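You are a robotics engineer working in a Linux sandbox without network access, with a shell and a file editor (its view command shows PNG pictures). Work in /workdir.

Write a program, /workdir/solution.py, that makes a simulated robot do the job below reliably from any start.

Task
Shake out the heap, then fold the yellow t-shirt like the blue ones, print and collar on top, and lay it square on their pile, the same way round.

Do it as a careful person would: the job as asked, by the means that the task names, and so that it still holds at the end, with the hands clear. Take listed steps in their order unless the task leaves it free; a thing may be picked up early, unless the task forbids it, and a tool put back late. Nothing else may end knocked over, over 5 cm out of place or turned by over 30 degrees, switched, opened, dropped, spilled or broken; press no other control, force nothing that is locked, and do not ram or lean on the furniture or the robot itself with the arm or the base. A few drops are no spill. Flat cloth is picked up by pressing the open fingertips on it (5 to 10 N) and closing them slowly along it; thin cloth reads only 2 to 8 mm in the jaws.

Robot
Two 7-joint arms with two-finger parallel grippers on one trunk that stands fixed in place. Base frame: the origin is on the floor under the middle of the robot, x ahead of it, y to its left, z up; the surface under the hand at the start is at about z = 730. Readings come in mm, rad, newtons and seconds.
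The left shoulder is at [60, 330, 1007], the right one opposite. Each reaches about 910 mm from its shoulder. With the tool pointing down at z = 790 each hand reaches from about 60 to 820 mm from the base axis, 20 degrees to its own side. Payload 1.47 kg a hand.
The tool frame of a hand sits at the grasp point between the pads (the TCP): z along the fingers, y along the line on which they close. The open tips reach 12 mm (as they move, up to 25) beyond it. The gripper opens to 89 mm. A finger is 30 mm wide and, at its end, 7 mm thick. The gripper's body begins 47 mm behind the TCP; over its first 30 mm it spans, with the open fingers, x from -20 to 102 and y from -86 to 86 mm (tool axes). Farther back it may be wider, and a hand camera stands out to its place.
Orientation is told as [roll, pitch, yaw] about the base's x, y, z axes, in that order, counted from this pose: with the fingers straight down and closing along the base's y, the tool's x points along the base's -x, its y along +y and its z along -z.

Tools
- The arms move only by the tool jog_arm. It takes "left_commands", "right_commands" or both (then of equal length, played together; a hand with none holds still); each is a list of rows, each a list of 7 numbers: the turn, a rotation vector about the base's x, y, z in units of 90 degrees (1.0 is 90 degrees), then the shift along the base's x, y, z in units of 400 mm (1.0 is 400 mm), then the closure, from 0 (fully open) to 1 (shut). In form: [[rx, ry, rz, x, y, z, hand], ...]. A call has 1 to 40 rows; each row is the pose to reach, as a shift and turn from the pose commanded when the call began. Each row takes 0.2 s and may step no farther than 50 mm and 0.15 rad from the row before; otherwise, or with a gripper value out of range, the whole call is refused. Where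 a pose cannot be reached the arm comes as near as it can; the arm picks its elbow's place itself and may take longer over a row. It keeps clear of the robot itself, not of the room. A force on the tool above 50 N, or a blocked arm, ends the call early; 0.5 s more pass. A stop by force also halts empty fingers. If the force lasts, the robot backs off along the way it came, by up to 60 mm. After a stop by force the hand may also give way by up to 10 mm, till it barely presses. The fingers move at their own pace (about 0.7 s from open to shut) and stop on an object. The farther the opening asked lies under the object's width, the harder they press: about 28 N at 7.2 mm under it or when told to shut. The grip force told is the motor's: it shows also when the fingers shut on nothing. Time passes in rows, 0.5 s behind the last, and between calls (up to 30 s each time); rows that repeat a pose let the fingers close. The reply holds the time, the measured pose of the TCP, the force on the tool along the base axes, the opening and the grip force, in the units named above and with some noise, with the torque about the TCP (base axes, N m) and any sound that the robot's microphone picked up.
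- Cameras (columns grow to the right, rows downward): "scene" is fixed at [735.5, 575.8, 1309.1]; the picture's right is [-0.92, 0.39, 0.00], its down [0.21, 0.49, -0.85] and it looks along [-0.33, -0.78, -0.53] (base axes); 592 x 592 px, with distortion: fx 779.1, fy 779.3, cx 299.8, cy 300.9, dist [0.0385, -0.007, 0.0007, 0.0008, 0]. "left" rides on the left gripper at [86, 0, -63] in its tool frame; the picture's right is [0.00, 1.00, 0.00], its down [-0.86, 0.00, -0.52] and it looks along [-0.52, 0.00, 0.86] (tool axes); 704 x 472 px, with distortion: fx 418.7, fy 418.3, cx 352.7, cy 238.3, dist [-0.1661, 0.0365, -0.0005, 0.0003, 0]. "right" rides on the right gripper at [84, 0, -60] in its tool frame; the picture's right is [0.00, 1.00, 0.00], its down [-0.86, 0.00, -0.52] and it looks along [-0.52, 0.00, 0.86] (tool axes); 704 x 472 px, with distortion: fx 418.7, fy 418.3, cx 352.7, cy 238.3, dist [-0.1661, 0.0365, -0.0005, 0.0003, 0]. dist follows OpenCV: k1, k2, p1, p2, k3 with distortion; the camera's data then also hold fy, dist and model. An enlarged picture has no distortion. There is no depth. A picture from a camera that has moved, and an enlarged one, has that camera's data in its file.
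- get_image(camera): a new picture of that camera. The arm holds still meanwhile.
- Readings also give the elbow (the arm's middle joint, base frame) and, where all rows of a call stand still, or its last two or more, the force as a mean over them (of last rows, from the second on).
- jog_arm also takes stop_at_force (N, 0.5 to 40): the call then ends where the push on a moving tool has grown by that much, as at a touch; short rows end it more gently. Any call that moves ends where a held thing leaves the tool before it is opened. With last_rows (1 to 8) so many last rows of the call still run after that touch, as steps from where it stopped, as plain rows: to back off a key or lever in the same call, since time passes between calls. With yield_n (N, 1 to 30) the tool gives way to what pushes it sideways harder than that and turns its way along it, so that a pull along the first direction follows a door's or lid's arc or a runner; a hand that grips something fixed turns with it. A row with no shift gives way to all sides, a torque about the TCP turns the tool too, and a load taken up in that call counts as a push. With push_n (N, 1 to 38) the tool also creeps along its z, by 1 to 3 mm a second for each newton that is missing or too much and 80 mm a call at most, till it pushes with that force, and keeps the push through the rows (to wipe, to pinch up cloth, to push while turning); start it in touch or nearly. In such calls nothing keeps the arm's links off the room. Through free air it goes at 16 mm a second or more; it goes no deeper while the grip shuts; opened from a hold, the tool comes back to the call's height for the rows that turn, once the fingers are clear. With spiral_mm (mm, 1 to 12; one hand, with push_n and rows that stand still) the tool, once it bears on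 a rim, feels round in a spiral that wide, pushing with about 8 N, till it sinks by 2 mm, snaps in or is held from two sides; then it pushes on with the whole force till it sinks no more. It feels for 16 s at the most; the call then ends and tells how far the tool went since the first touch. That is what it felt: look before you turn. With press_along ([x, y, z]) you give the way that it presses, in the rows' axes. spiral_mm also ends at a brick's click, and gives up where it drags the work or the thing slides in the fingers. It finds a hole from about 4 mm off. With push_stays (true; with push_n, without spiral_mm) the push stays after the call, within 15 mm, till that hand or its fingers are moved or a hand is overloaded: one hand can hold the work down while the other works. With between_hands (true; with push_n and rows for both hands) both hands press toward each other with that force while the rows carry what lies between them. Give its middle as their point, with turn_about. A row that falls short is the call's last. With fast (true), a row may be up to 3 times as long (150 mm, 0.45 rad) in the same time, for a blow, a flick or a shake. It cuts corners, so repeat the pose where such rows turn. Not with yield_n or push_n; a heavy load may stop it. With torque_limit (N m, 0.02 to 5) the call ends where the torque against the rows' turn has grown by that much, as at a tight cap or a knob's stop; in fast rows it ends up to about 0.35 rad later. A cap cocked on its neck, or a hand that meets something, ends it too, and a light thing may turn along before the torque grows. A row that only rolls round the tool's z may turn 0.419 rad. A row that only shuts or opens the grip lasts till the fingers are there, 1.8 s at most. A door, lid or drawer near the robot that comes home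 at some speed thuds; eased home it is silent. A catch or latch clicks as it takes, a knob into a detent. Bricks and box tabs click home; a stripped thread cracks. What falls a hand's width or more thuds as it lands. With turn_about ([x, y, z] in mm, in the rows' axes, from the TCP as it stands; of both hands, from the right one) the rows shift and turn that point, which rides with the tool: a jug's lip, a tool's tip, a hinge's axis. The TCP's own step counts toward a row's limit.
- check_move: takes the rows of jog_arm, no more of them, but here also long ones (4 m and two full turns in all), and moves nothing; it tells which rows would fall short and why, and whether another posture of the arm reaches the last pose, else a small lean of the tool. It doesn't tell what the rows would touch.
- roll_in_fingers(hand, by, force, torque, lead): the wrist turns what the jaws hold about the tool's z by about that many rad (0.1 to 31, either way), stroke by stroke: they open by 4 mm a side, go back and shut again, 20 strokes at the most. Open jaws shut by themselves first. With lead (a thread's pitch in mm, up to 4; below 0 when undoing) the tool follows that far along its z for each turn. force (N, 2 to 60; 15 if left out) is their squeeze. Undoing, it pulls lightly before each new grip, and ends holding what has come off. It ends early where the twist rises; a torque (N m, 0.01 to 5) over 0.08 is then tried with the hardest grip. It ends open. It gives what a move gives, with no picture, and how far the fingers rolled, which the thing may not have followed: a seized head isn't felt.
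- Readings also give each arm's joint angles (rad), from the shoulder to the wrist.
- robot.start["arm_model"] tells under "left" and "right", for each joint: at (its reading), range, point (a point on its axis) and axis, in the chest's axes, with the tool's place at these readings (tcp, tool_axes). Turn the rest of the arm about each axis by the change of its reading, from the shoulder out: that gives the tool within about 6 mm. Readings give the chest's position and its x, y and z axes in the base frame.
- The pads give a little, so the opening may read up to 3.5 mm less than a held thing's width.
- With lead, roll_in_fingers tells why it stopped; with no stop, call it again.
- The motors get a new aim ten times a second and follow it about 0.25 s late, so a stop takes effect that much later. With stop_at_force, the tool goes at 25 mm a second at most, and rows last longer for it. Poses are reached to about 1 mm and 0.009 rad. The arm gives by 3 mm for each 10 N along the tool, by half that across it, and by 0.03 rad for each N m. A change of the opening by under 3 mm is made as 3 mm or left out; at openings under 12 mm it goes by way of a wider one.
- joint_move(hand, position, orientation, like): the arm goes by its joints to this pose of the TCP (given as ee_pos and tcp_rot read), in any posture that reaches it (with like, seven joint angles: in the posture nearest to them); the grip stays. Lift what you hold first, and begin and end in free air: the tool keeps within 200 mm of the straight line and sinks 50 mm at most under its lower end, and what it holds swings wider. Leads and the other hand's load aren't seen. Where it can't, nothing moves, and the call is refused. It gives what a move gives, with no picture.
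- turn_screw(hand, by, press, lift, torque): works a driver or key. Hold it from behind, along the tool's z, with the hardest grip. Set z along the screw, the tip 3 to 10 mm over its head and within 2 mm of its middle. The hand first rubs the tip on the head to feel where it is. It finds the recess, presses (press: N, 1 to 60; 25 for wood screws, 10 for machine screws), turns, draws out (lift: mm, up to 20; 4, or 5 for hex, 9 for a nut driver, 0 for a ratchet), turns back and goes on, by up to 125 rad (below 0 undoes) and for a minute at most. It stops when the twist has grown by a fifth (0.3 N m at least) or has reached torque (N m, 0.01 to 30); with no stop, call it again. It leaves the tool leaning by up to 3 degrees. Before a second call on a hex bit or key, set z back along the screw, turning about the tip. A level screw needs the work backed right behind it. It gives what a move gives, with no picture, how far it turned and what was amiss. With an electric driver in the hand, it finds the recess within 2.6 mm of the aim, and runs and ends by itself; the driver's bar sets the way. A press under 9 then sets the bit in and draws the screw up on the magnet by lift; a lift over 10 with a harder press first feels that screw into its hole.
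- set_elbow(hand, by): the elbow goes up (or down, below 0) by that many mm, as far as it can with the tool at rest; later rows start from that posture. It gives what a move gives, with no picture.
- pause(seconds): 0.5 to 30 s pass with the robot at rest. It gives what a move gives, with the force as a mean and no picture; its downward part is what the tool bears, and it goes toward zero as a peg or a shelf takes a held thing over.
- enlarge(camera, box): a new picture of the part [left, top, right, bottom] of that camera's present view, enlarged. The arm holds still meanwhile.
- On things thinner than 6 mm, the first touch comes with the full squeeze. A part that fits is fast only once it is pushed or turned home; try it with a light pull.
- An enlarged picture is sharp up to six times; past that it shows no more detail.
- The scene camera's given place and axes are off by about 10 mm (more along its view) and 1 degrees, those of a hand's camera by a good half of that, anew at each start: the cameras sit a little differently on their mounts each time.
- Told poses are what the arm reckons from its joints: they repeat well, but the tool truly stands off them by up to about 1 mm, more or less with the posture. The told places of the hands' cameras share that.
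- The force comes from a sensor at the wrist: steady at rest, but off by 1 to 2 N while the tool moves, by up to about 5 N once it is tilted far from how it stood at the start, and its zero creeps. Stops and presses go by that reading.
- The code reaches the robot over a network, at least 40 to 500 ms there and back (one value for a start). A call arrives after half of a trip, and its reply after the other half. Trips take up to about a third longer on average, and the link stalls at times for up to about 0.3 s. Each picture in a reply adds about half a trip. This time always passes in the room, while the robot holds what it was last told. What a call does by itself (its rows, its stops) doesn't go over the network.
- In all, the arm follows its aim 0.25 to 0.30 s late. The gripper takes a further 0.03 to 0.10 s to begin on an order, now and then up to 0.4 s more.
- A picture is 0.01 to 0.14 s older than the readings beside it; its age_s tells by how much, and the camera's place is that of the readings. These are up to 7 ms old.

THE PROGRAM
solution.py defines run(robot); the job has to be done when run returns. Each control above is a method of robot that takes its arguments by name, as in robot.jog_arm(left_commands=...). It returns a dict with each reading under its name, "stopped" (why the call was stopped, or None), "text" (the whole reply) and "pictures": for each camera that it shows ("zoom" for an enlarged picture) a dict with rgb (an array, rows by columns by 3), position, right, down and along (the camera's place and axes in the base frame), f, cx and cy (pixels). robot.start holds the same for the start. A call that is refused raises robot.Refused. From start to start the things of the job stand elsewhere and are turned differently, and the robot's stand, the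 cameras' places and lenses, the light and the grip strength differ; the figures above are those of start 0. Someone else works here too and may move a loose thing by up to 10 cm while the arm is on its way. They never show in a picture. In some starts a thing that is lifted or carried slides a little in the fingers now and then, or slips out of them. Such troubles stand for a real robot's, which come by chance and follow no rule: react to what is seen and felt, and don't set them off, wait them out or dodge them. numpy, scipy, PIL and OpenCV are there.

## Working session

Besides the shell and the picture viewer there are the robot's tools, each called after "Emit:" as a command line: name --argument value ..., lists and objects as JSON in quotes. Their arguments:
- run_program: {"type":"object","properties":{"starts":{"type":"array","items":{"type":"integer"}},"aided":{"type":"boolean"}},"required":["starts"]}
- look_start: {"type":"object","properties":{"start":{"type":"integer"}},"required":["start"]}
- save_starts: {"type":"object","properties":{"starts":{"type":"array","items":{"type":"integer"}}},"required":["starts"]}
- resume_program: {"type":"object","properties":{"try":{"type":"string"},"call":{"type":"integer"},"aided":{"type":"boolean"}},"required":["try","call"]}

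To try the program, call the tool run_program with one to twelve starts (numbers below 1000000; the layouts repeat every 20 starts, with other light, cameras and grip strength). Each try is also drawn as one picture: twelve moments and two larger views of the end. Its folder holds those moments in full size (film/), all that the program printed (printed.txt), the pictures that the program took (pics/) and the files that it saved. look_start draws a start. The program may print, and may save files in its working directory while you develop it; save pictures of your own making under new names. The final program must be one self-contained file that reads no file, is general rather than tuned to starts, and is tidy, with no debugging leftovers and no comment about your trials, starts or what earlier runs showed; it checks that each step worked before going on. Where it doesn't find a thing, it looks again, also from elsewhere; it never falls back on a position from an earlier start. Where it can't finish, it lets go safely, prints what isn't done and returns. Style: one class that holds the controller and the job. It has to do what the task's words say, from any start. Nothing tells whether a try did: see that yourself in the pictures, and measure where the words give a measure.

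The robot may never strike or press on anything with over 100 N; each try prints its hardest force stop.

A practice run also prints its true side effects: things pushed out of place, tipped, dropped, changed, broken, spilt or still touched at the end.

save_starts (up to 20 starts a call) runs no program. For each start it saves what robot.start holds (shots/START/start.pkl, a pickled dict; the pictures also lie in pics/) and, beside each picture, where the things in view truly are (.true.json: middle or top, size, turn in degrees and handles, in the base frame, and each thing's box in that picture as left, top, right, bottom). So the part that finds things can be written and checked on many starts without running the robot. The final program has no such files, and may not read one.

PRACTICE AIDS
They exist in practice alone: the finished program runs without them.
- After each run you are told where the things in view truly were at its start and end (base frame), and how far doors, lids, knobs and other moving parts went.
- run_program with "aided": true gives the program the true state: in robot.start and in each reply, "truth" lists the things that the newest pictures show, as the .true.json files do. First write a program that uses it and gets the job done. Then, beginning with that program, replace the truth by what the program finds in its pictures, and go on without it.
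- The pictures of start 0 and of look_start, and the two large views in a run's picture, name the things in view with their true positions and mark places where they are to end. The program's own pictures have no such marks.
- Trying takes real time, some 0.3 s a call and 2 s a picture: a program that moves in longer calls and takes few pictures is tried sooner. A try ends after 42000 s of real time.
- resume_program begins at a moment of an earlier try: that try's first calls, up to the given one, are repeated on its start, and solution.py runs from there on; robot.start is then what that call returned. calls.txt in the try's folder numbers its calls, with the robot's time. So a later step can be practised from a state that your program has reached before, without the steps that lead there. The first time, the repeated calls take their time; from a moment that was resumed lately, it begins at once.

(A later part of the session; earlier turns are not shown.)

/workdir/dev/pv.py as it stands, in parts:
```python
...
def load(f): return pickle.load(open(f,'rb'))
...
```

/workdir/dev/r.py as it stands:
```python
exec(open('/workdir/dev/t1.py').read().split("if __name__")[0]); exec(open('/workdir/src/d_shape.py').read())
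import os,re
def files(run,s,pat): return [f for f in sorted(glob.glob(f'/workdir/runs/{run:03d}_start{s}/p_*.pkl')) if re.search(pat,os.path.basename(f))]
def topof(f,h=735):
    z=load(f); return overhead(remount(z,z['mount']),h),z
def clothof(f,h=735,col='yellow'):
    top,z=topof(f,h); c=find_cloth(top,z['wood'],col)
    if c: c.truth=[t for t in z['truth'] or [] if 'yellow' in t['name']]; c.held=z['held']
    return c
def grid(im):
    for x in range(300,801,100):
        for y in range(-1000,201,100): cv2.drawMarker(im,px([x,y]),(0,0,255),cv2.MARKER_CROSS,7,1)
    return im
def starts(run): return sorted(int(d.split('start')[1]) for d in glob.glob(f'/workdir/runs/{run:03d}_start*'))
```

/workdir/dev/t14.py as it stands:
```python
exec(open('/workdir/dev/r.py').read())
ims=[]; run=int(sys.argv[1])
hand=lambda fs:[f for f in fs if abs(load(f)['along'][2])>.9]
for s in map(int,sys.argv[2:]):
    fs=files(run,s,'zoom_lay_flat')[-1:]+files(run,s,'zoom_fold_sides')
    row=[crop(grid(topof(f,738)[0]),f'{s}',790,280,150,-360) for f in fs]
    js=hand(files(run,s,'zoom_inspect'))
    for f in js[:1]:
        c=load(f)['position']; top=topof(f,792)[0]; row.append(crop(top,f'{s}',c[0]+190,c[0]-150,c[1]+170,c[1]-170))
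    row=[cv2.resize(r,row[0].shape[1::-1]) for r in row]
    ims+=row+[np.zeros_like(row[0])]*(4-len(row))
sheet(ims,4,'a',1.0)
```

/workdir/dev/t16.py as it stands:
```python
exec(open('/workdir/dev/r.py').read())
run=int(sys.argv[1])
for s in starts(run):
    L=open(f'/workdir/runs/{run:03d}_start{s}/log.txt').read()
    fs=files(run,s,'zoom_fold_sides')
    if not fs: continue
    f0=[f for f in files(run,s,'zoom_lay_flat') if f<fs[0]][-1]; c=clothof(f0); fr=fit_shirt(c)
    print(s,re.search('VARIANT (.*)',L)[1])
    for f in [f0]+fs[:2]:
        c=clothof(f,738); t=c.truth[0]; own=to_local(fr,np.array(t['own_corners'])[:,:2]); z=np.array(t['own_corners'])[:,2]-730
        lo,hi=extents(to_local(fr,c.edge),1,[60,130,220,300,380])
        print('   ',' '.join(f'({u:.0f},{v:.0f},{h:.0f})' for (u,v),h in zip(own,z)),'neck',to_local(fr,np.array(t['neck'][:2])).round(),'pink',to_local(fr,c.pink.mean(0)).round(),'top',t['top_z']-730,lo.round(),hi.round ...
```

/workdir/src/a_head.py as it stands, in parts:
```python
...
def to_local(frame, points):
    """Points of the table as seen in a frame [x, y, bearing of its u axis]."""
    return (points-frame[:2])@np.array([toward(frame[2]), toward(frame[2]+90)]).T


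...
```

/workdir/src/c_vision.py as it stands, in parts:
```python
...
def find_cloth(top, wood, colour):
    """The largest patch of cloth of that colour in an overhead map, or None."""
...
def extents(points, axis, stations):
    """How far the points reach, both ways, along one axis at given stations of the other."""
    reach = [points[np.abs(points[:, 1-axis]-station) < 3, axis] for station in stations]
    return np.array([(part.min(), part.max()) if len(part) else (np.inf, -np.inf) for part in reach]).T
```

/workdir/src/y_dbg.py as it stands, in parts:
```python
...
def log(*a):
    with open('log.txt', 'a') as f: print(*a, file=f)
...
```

View /workdir/v/c.png

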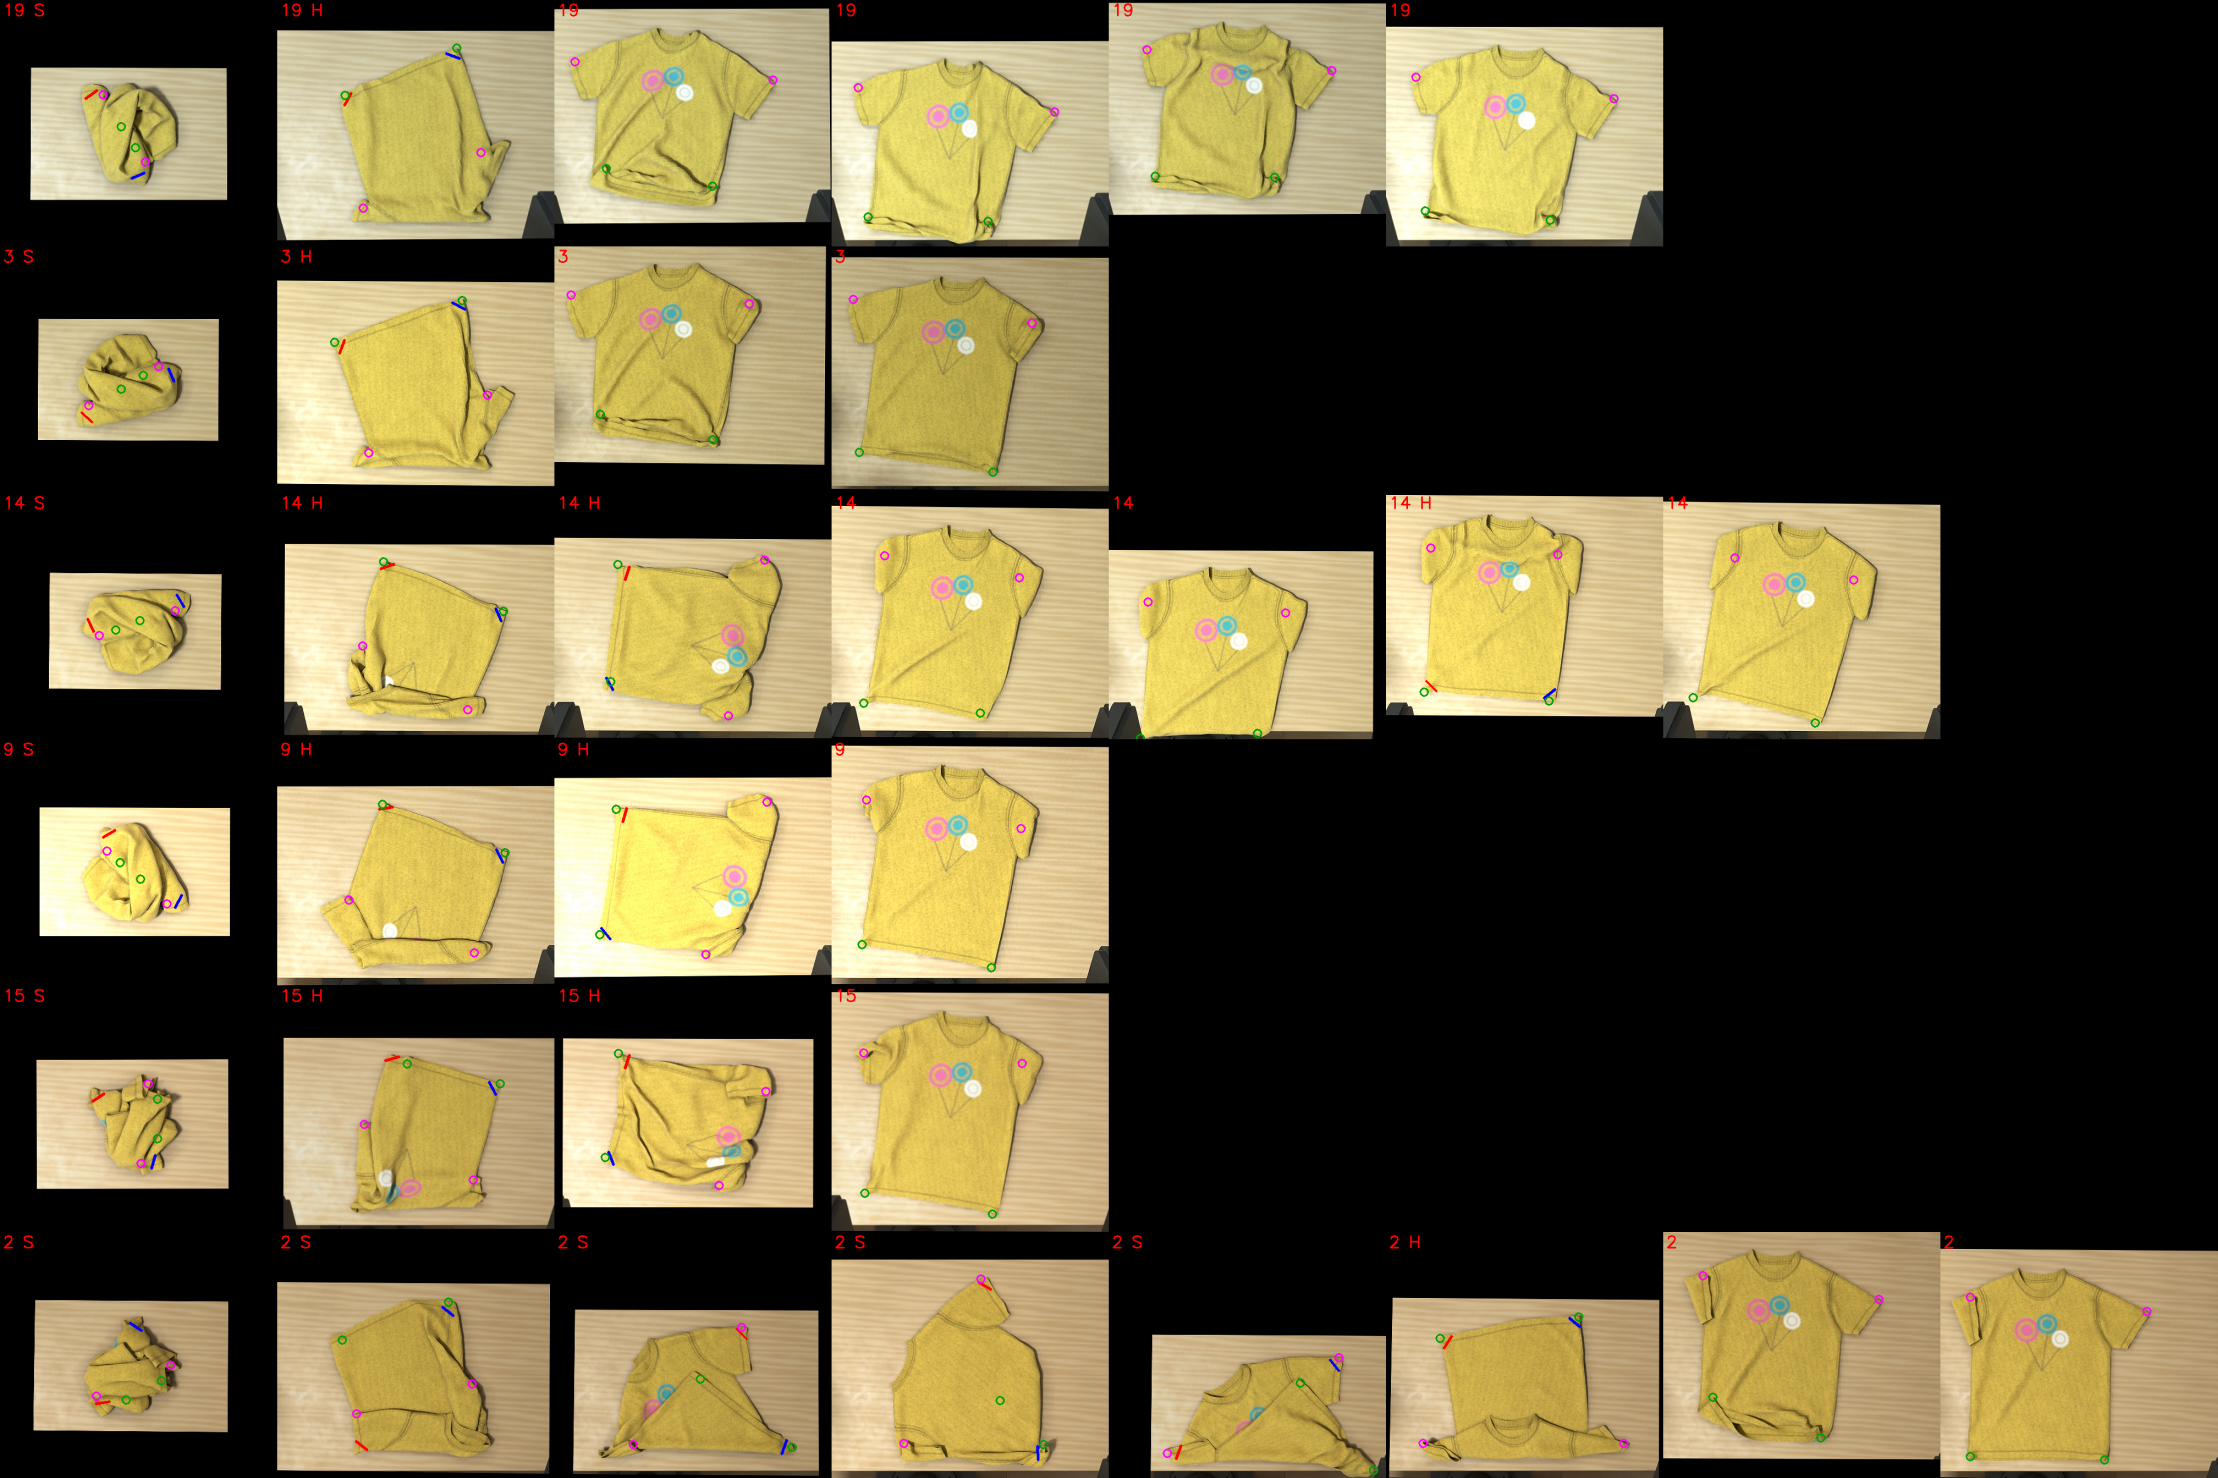

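View /workdir/v/b.png

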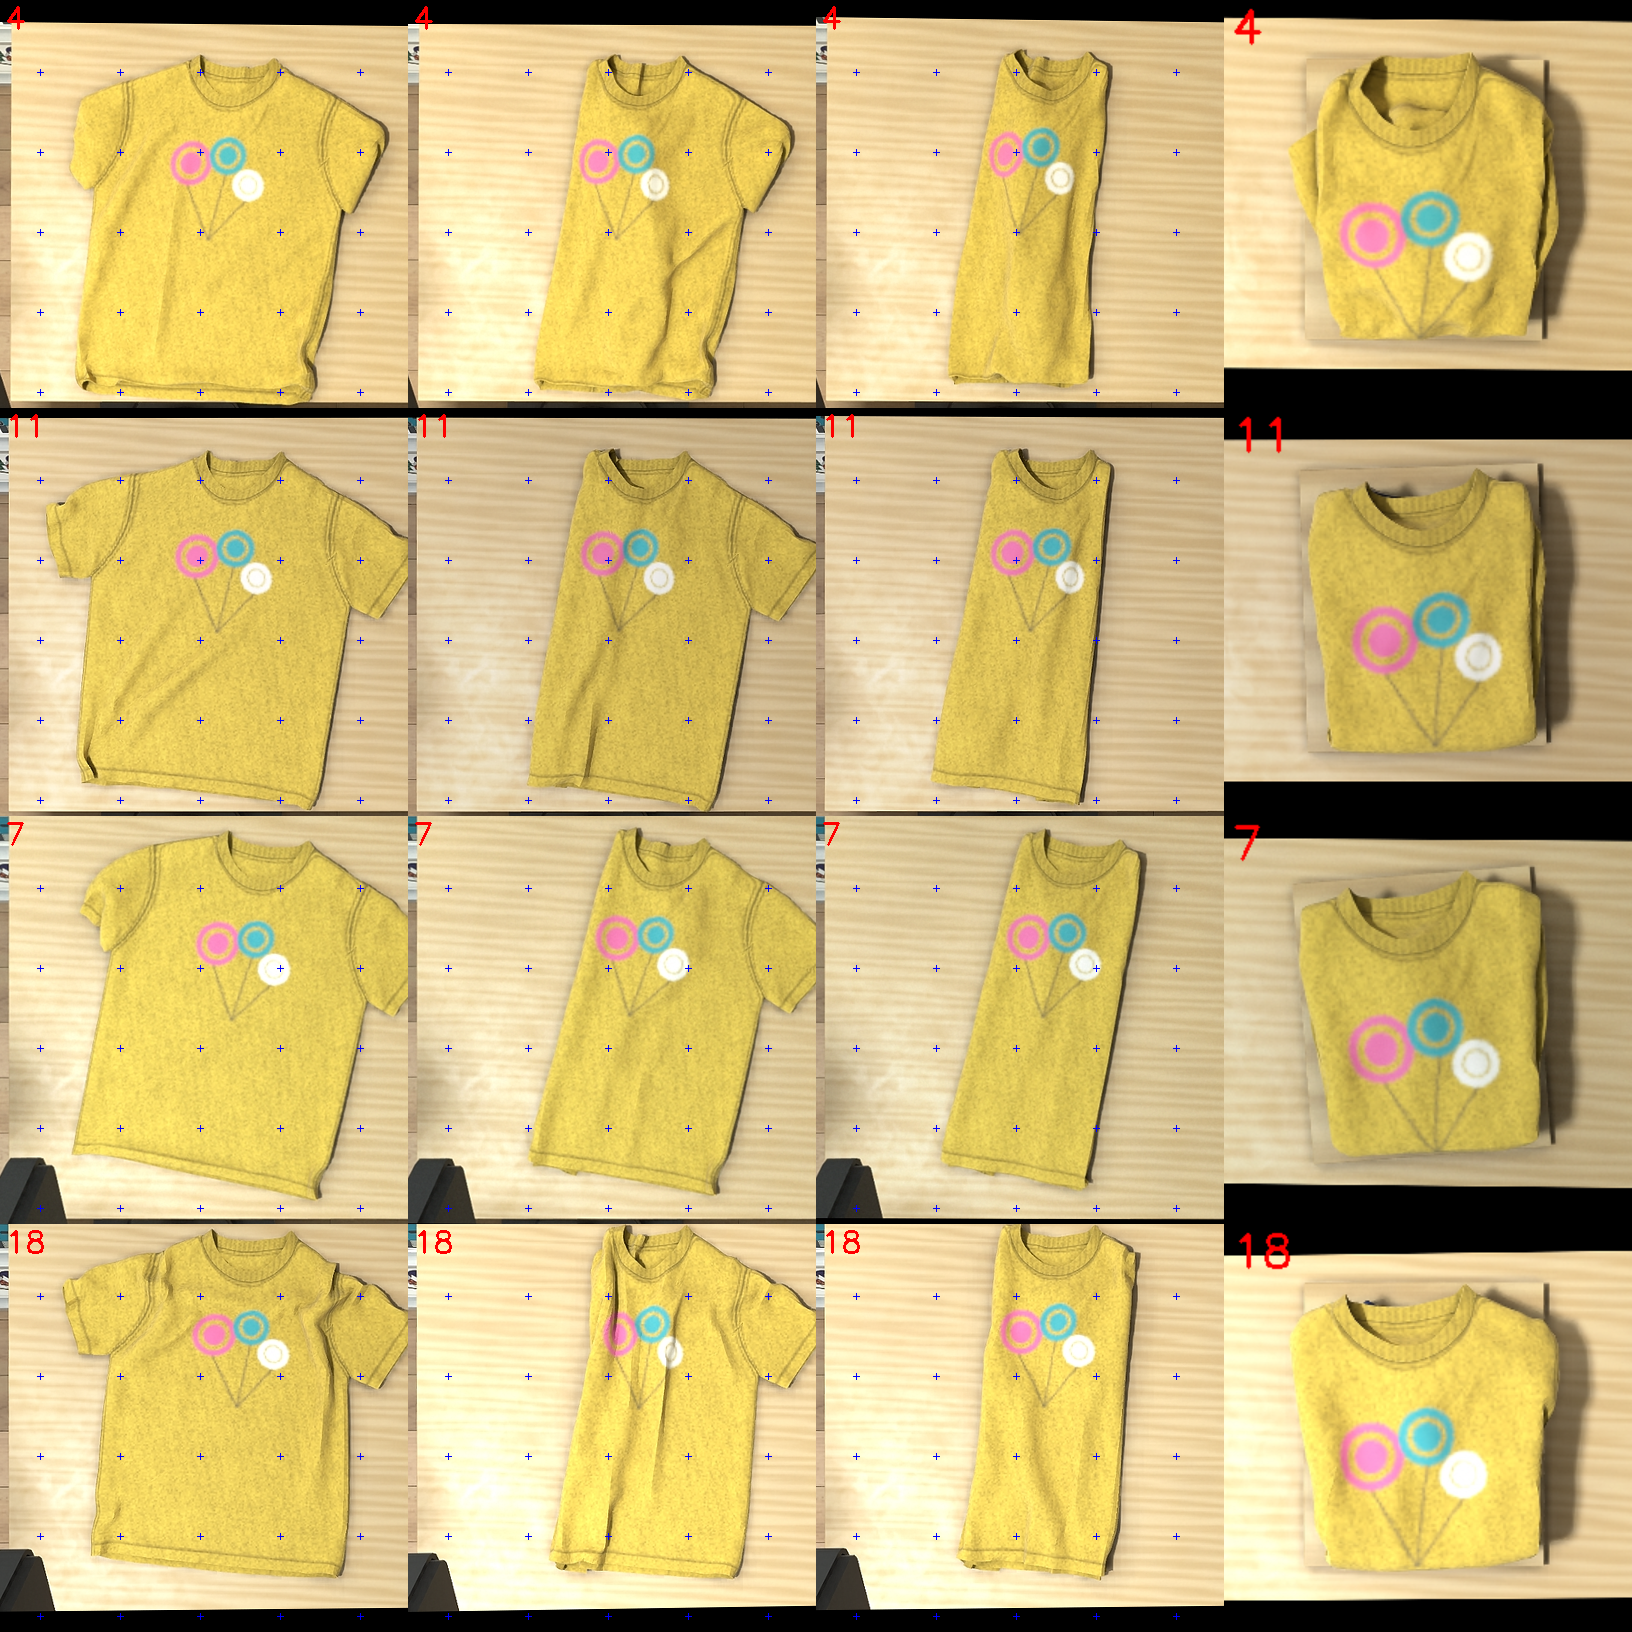

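View /workdir/v/a.png

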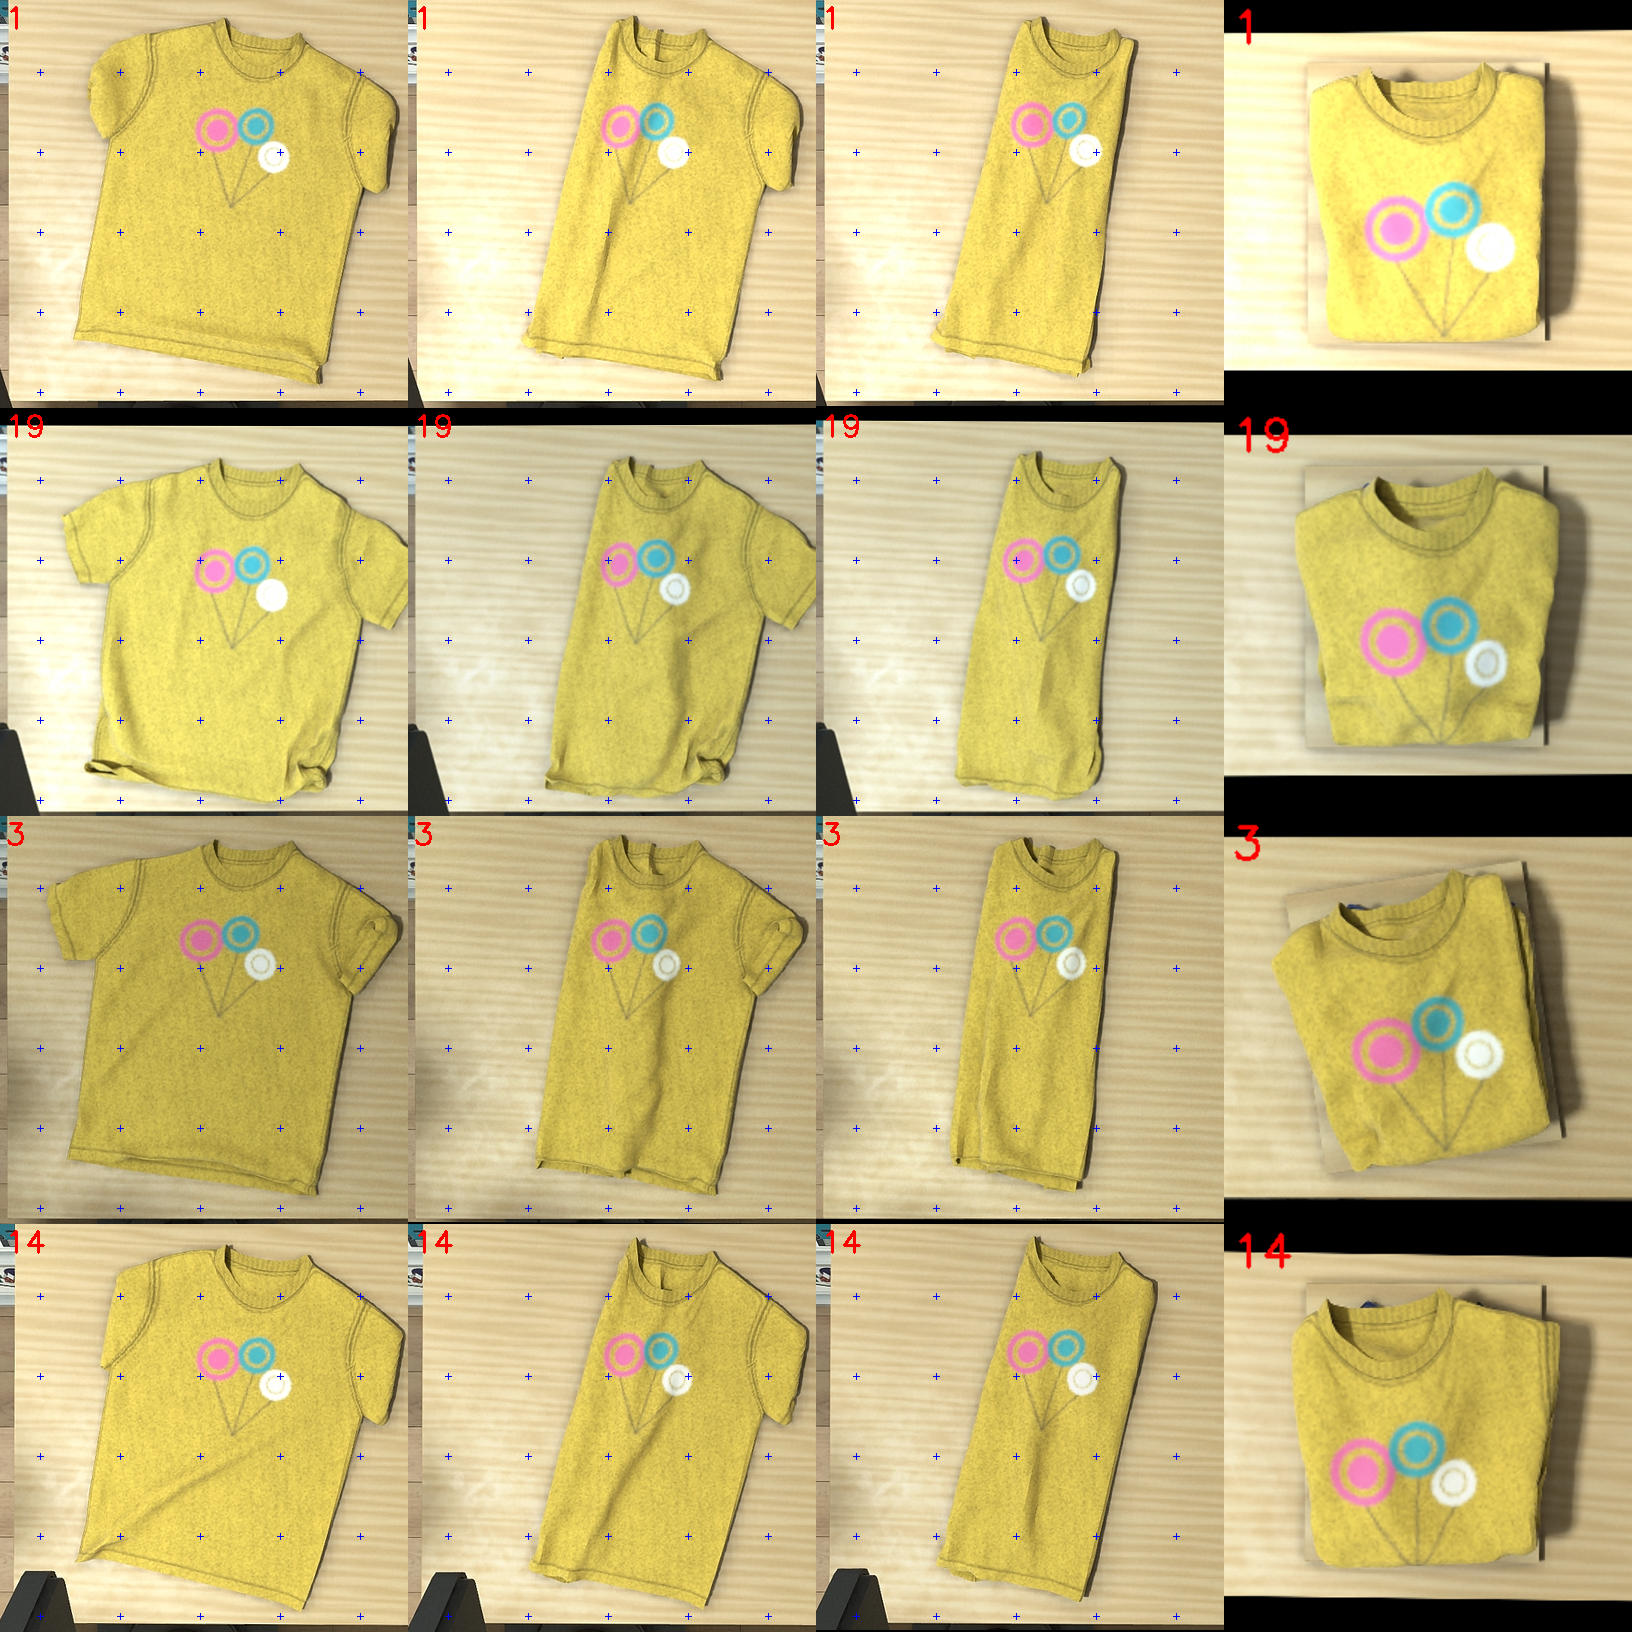

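```bash
cd /workdir/dev; python3 t14.py 16 9 15 2; cat > t21.py <<'E'
exec(open('/workdir/dev/r.py').read())
for run in map(int,sys.argv[1:]):
  for s in starts(run):
    fs=[f for f in files(run,s,'zoom_inspect') if abs(load(f)['along'][2])>.9]
    if not fs: continue
    L=open(f'/workdir/runs/{run:03d}_start{s}/log.txt').read()
    z=load(fs[0]); y=[t for t in z['truth'] if 'yellow' in t['name']][0]; b=[t for t in z['truth'] if 'blue' in t['name']][0]
    fr=np.r_[b['centre'][:2],b['yaw']+90]; c=to_local(fr,np.array(y['corners'])[:,:2]); n=to_local(fr,np.array(y['neck'][:2])); o=to_local(fr,np.array(y['own_corners'])[:,:2])
    cl=find_cloth(topof(fs[0],795)[0],z['wood'],'yellow'); e=to_local(fr,cl.edge); lo,hi=extents(e,1,[-95,-40,20,70])
    w=re.findall(r'jog pinch n=\d+ L.*? w([\d.]+) .*? w([\d.]+) ',L)[-1]
    print(run,s,re.search(r'VARIANT \d+ (.*)',L)[1],'| fold u',c[:2,0].round(),'v',c[:2,1].round(),'sh v',c[[3,2],1].round(),'w',(c[0,1]-c[1,1]).round(),(c[3,1]-c[2,1]).round(),'neck',n.round(),'hem',o[:2].round().tolist(),'top',y['top_z']-782,'pic',e[:,0].min().round(),e[:,0].max().round(),hi.round(),lo.round(),w)
E
python3 t21.py 15 16; python3 t16.py 16
```

```text
15 0 ((60, 258), (150, 145, 10), 10, 52) | fold u [-111. -112.] v [ 90. -92.] sh v [ 105. -101.] w 182.0 205.0 neck [99. -2.] hem [[80.0, 56.0], [41.0, -87.0]] top 38.0 pic -119.0 107.0 [ 90.  90.  98. 101.] [ -97. -111. -111. -105.] ('6.4', '6.7')
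15 3 ((60, 258), (150, 145, 10), 4, 52) | fold u [-111. -113.] v [ 90. -90.] sh v [115. -99.] w 179.0 214.0 neck [ 79. -21.] hem [[52.0, 49.0], [53.0, -77.0]] top 41.0 pic -123.0 94.0 [ 91.  97. 106. 110.] [ -93.  -97. -104. -106.] ('5.1', '7.0')
15 5 ((75, 262), (135, 135, 10), 4, 58) | fold u [-110. -116.] v [101. -90.] sh v [ 108. -115.] w 192.0 223.0 neck [86. -6.] hem [[78.0, 76.0], [78.0, -37.0]] top 34.0 pic -124.0 99.0 [ 99.  97. 104. 105.] [ -94. -101. -107. -115.] ('6.5', '6.8')
15 6 ((45, 255), (150, 140, 10), -4, 58) | fold u [-112. -106.] v [ 96. -92.] sh v [102. -97.] w 188.0 199.0 neck [91.  7.] hem [[61.0, 96.0], [76.0, -32.0]] top 35.0 pic -124.0 111.0 [ 92.  94. 104. 102.] [-93. -92. -94. -98.] ('6.7', '6.7')
15 13 ((45, 255), (150, 135, 10), 4, 52) | fold u [-121. -122.] v [ 93. -86.] sh v [115. -99.] w 179.0 213.0 neck [86. -3.] hem [[67.0, 84.0], [66.0, -42.0]] top 37.0 pic -126.0 103.0 [ 95. 101. 113. 110.] [ -94.  -98. -103. -106.] ('6.8', '6.4')
15 16 ((60, 258), (140, 140, 10), 10, 52) | fold u [-114. -114.] v [ 84. -89.] sh v [104. -90.] w 173.0 194.0 neck [93. 18.] hem [[78.0, 52.0], [65.0, -64.0]] top 39.0 pic -118.0 108.0 [ 85.  91.  99. 104.] [-93. -93. -95. -94.] ('6.8', '7.5')
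15 27 ((-90, 300), (150, 150, 10), -4, 52) | fold u [-109. -114.] v [ 86. -80.] sh v [ 100. -101.] w 166.0 200.0 neck [96.  5.] hem [[76.0, 61.0], [66.0, -83.0]] top 36.0 pic -122.0 108.0 [84. 86. 96. 99.] [ -85.  -96. -110. -104.] ('5.9', '6.6')
16 1 (2, 55, (30, 0), 5, 20, 5) | fold u [-102. -106.] v [ 88. -85.] sh v [ 97. -95.] w 173.0 192.0 neck [105.   2.] hem [[91.0, 50.0], [82.0, -44.0]] top 33.0 pic -112.0 115.0 [87. 84. 95. 98.] [-88. -89. -91. -95.] ('6.4', '7.2')
16 2 (3, 55, (24, 0), 4, 28, 10) | fold u [-108. -105.] v [ 80. -82.] sh v [ 89. -95.] w 161.0 184.0 neck [104.   2.] hem [[91.0, 57.0], [62.0, -45.0]] top 32.0 pic -113.0 116.0 [86. 87. 95. 94.] [-88. -92. -97. -98.] ('6.5', '6.8')
16 3 (3, 55, (24, 0), 4, 20, 10) | fold u [-110. -104.] v [ 84. -80.] sh v [121. -77.] w 164.0 197.0 neck [101.   8.] hem [[77.0, 50.0], [86.0, -74.0]] top 38.0 pic -115.0 117.0 [ 89.  99. 111. 120.] [-83. -86. -91. -93.] ('4.8', '7.7')
1 1 (2, 55, (30, 0), 5, 20, 5)
    (444,-159,2) (435,154,13) (131,164,1) (122,-180,1) neck [22. -5.] pink [149. -31.] top 29.0 [-168. -198. -158. -157. -157.] [165. 183. 158. 157. 157.]
    (444,-66,2) (433,145,12) (131,164,1) (119,44,1) neck [ 18. -10.] pink [146. -38.] top 30.0 [-80. -86. -91. -94. -97.] [161. 180. 150. 148. 148.]
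    (443,-66,2) (435,56,2) (110,-28,5) (125,54,1) neck [19. -4.] pink [142. -32.] top 27.0 [-76. -78. -83. -88. -93.] [72. 76. 79. 87. 92.]
2 2 (3, 55, (24, 0), 4, 28, 10)
    (431,-157,19) (438,148,15) (99,243,6) (68,-160,15) neck [14. -2.] pink [143. -31.] top 21.0 [-168. -178. -154. -155. -159.] [164. 231. 159. 158. 157.]
    (441,-25,2) (434,136,14) (100,235,6) (105,5,1) neck [17. -3.] pink [141. -35.] top 27.0 [-73. -74. -80. -83. -86.] [162. 226. 149. 148. 147.]
    (439,-23,2) (429,50,3) (99,-29,5) (104,10,1) neck [18.  0.] pink [140. -38.] top 32.0 [-74. -74. -79. -83. -86.] [82. 85. 90. 92. 94.]
3 3 (3, 55, (24, 0), 4, 20, 10)
    (435,-162,6) (435,144,10) (88,184,35) (92,-226,6) neck [17.  9.] pink [141. -35.] top 35.0 [-157. -228. -159. -158. -154.] [175. 194. 161. 157. 155.]
    (433,-21,3) (434,134,9) (89,180,35) (101,17,1) neck [14.  5.] pink [140. -32.] top 35.0 [-73. -80. -86. -87. -87.] [166. 192. 154. 149. 146.]
    (432,-17,2) (440,54,2) (104,2,8) (102,17,1) neck [19. -5.] pink [139. -36.] top 34.0 [-82. -83. -84. -84. -82.] [74. 77. 82. 86. 90.]
4 4 (0, 10, (30, 0), 5, 20, 10)
    (432,-153,14) (421,119,12) (120,177,1) (99,-155,1) neck [15.  4.] pink [142. -41.] top 27.0 [-160. -186. -156. -156. -160.] [167. 184. 149. 146. 133.]
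    (430,-24,2) (416,109,12) (122,176,1) (102,28,1) neck [12. -1.] pink [139. -41.] top 31.0 [-67. -72. -78. -87. -97.] [170. 185. 143. 139. 122.]
    (417,-17,3) (416,49,7) (98,-2,7) (99,28,3) neck [ 7. -5.] pink [130. -43.] top 43.0 [-62. -71. -80. -90. -91.] [76. 76. 75. 76. 85.]
7 7 (1, 55, (24, 0), 4, 20, 5)
    (446,-161,3) (434,153,12) (94,236,10) (124,-198,2) neck [15. -5.] pink [150. -37.] top 26.0 [-163. -207. -161. -160. -158.] [177. 231. 159. 159. 157.]
    (447,-49,2) (431,139,12) (96,222,10) (125,39,1) neck [ 17. -13.] pink [146. -49.] top 22.0 [-80. -84. -88. -92. -97.] [166. 218. 145. 146. 143.]
    (445,-37,2) (433,43,1) (98,-15,12) (128,-18,14) neck [14. -9.] pink [144. -45.] top 29.0 [-80. -82. -86. -87. -92.] [79. 82. 86. 88. 90.]
9 9 (3, 55, (30, 0), 5, 28, 5)
    (438,-154,2) (441,145,2) (117,158,1) (112,-199,4) neck [11. -2.] pink [151. -31.] top 28.0 [-162. -202. -157. -156. -155.] [170. 182. 155. 155. 149.]
    (443,-51,2) (438,142,2) (120,156,1) (121,30,1) neck [ 11. -11.] pink [149. -41.] top 26.0 [-76. -82. -86. -86. -95.] [162. 180. 147. 146. 143.]
    (441,-50,2) (444,43,2) (102,15,2) (128,-17,19) neck [ 14. -10.] pink [146. -37.] top 34.0 [-80. -81. -83. -85. -93.] [76. 78. 82. 86. 90.]
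10 10 (0, 55, (24, 0), 4, 20, 10)
    (433,-155,11) (425,109,6) (72,131,18) (92,-199,6) neck [28.  7.] pink [146. -33.] top 35.0 [-146. -211. -157. -157. -155.] [165. 169. 156. 152. 142.]
    (442,-53,2) (428,105,6) (71,137,18) (145,-1,1) neck [22. -3.] pink [142. -25.] top 37.0 [-74. -71. -76. -81. -90.] [171. 171. 153. 148. 139.]
11 11 (1, 55, (30, 0), 5, 28, 10)
    (434,-140,16) (438,140,13) (95,237,7) (97,-217,14) neck [16.  3.] pink [142. -36.] top 20.0 [-157. -224. -160. -157. -153.] [170. 234. 157. 154. 150.]
    (436,-51,2) (440,128,12) (98,229,7) (104,44,5) neck [14. -5.] pink [139. -39.] top 28.0 [-74. -82. -87. -94. -96.] [164. 228. 151. 147. 142.]
    (435,-44,2) (442,39,2) (118,-6,17) (112,-13,13) neck [17. -6.] pink [138. -36.] top 29.0 [ -74.  -80.  -87.  -95. -101.] [74. 76. 79. 80. 86.]
14 14 (1, 55, (24, 0), 4, 20, 10)
    (453,-149,3) (440,134,2) (104,140,1) (122,-135,1) neck [ 20. -15.] pink [159. -33.] top 21.0 [-142. -177. -157. -151. -143.] [166. 187. 158. 155. 150.]
    (453,-38,2) (439,130,2) (105,139,1) (143,22,1) neck [ 11. -19.] pink [154. -36.] top 25.0 [-69. -77. -80. -83. -83.] [166. 183. 149. 146. 143.]
    (452,-39,2) (437,70,6) (105,-25,7) (145,22,1) neck [ 14. -22.] pink [152. -43.] top 28.0 [-77. -81. -85. -85. -86.] [ 96.  97.  97. 100. 103.]
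15 15 (1, 55, (30, 0), 5, 20, 10)
    (438,-163,7) (443,131,2) (94,147,1) (124,-213,15) neck [ 8. -5.] pink [149. -32.] top 27.0 [-156. -228. -158. -153. -156.] [167. 180. 149. 149. 146.]
    (442,-29,2) (440,127,2) (96,144,1) (122,28,1) neck [10. -8.] pink [146. -34.] top 25.0 [-71. -77. -83. -87. -90.] [162. 177. 141. 140. 137.]
    (441,-28,2) (442,46,5) (110,-18,5) (125,43,1) neck [11. -9.] pink [141. -38.] top 29.0 [-74. -77. -84. -86. -90.] [75. 81. 83. 84. 92.]
18 18 (2, 55, (24, 0), 4, 28, 10)
    (432,-154,13) (423,151,16) (90,210,8) (93,-222,11) neck [18. -4.] pink [142. -34.] top 27.0 [-153. -221. -158. -157. -153.] [165. 207. 143. 154. 159.]
    (443,-51,2) (426,136,15) (90,212,8) (109,43,1) neck [ 15. -21.] pink [142. -39.] top 34.0 [-79. -74. -73. -80. -85.] [169. 209. 143. 146. 148.]
    (441,-51,2) (431,71,2) (93,-26,10) (111,48,1) neck [ 15. -20.] pink [140. -47.] top 29.0 [-86. -82. -84. -81. -85.] [ 89.  90.  94.  99. 101.]
19 19 (3, 55, (36, 0), 5, 24, 10)
    (404,-157,20) (386,126,23) (92,232,9) (106,-220,6) neck [14.  3.] pink [148. -33.] top 26.0 [-167. -222. -158. -153. -150.] [169. 225. 156. 148. 141.]
    (432,-36,2) (377,112,23) (96,230,11) (131,46,8) neck [12. -3.] pink [141. -38.] top 33.0 [-74. -79. -85. -91. -89.] [171. 225. 148. 140. 128.]
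    (416,-23,2) (388,43,2) (87,13,8) (135,-33,12) neck [ 6. -3.] pink [137. -43.] top 39.0 [-76. -83. -91. -93. -92.] [65. 71. 71. 76. 88.]Traceback (most recent call last):
  File "/workdir/dev/t21.py", line 7, in <module>
    z=load(fs[0]); y=[t for t in z['truth'] if 'yellow' in t['name']][0]; b=[t for t in z['truth'] if 'blue' in t['name']][0]
                                                                            ~~~~~~~~~~~~~~~~~~~~~~~~~~~~~~~~~~~~~~~~~~~~~~^^^
IndexError: list index out of range
```

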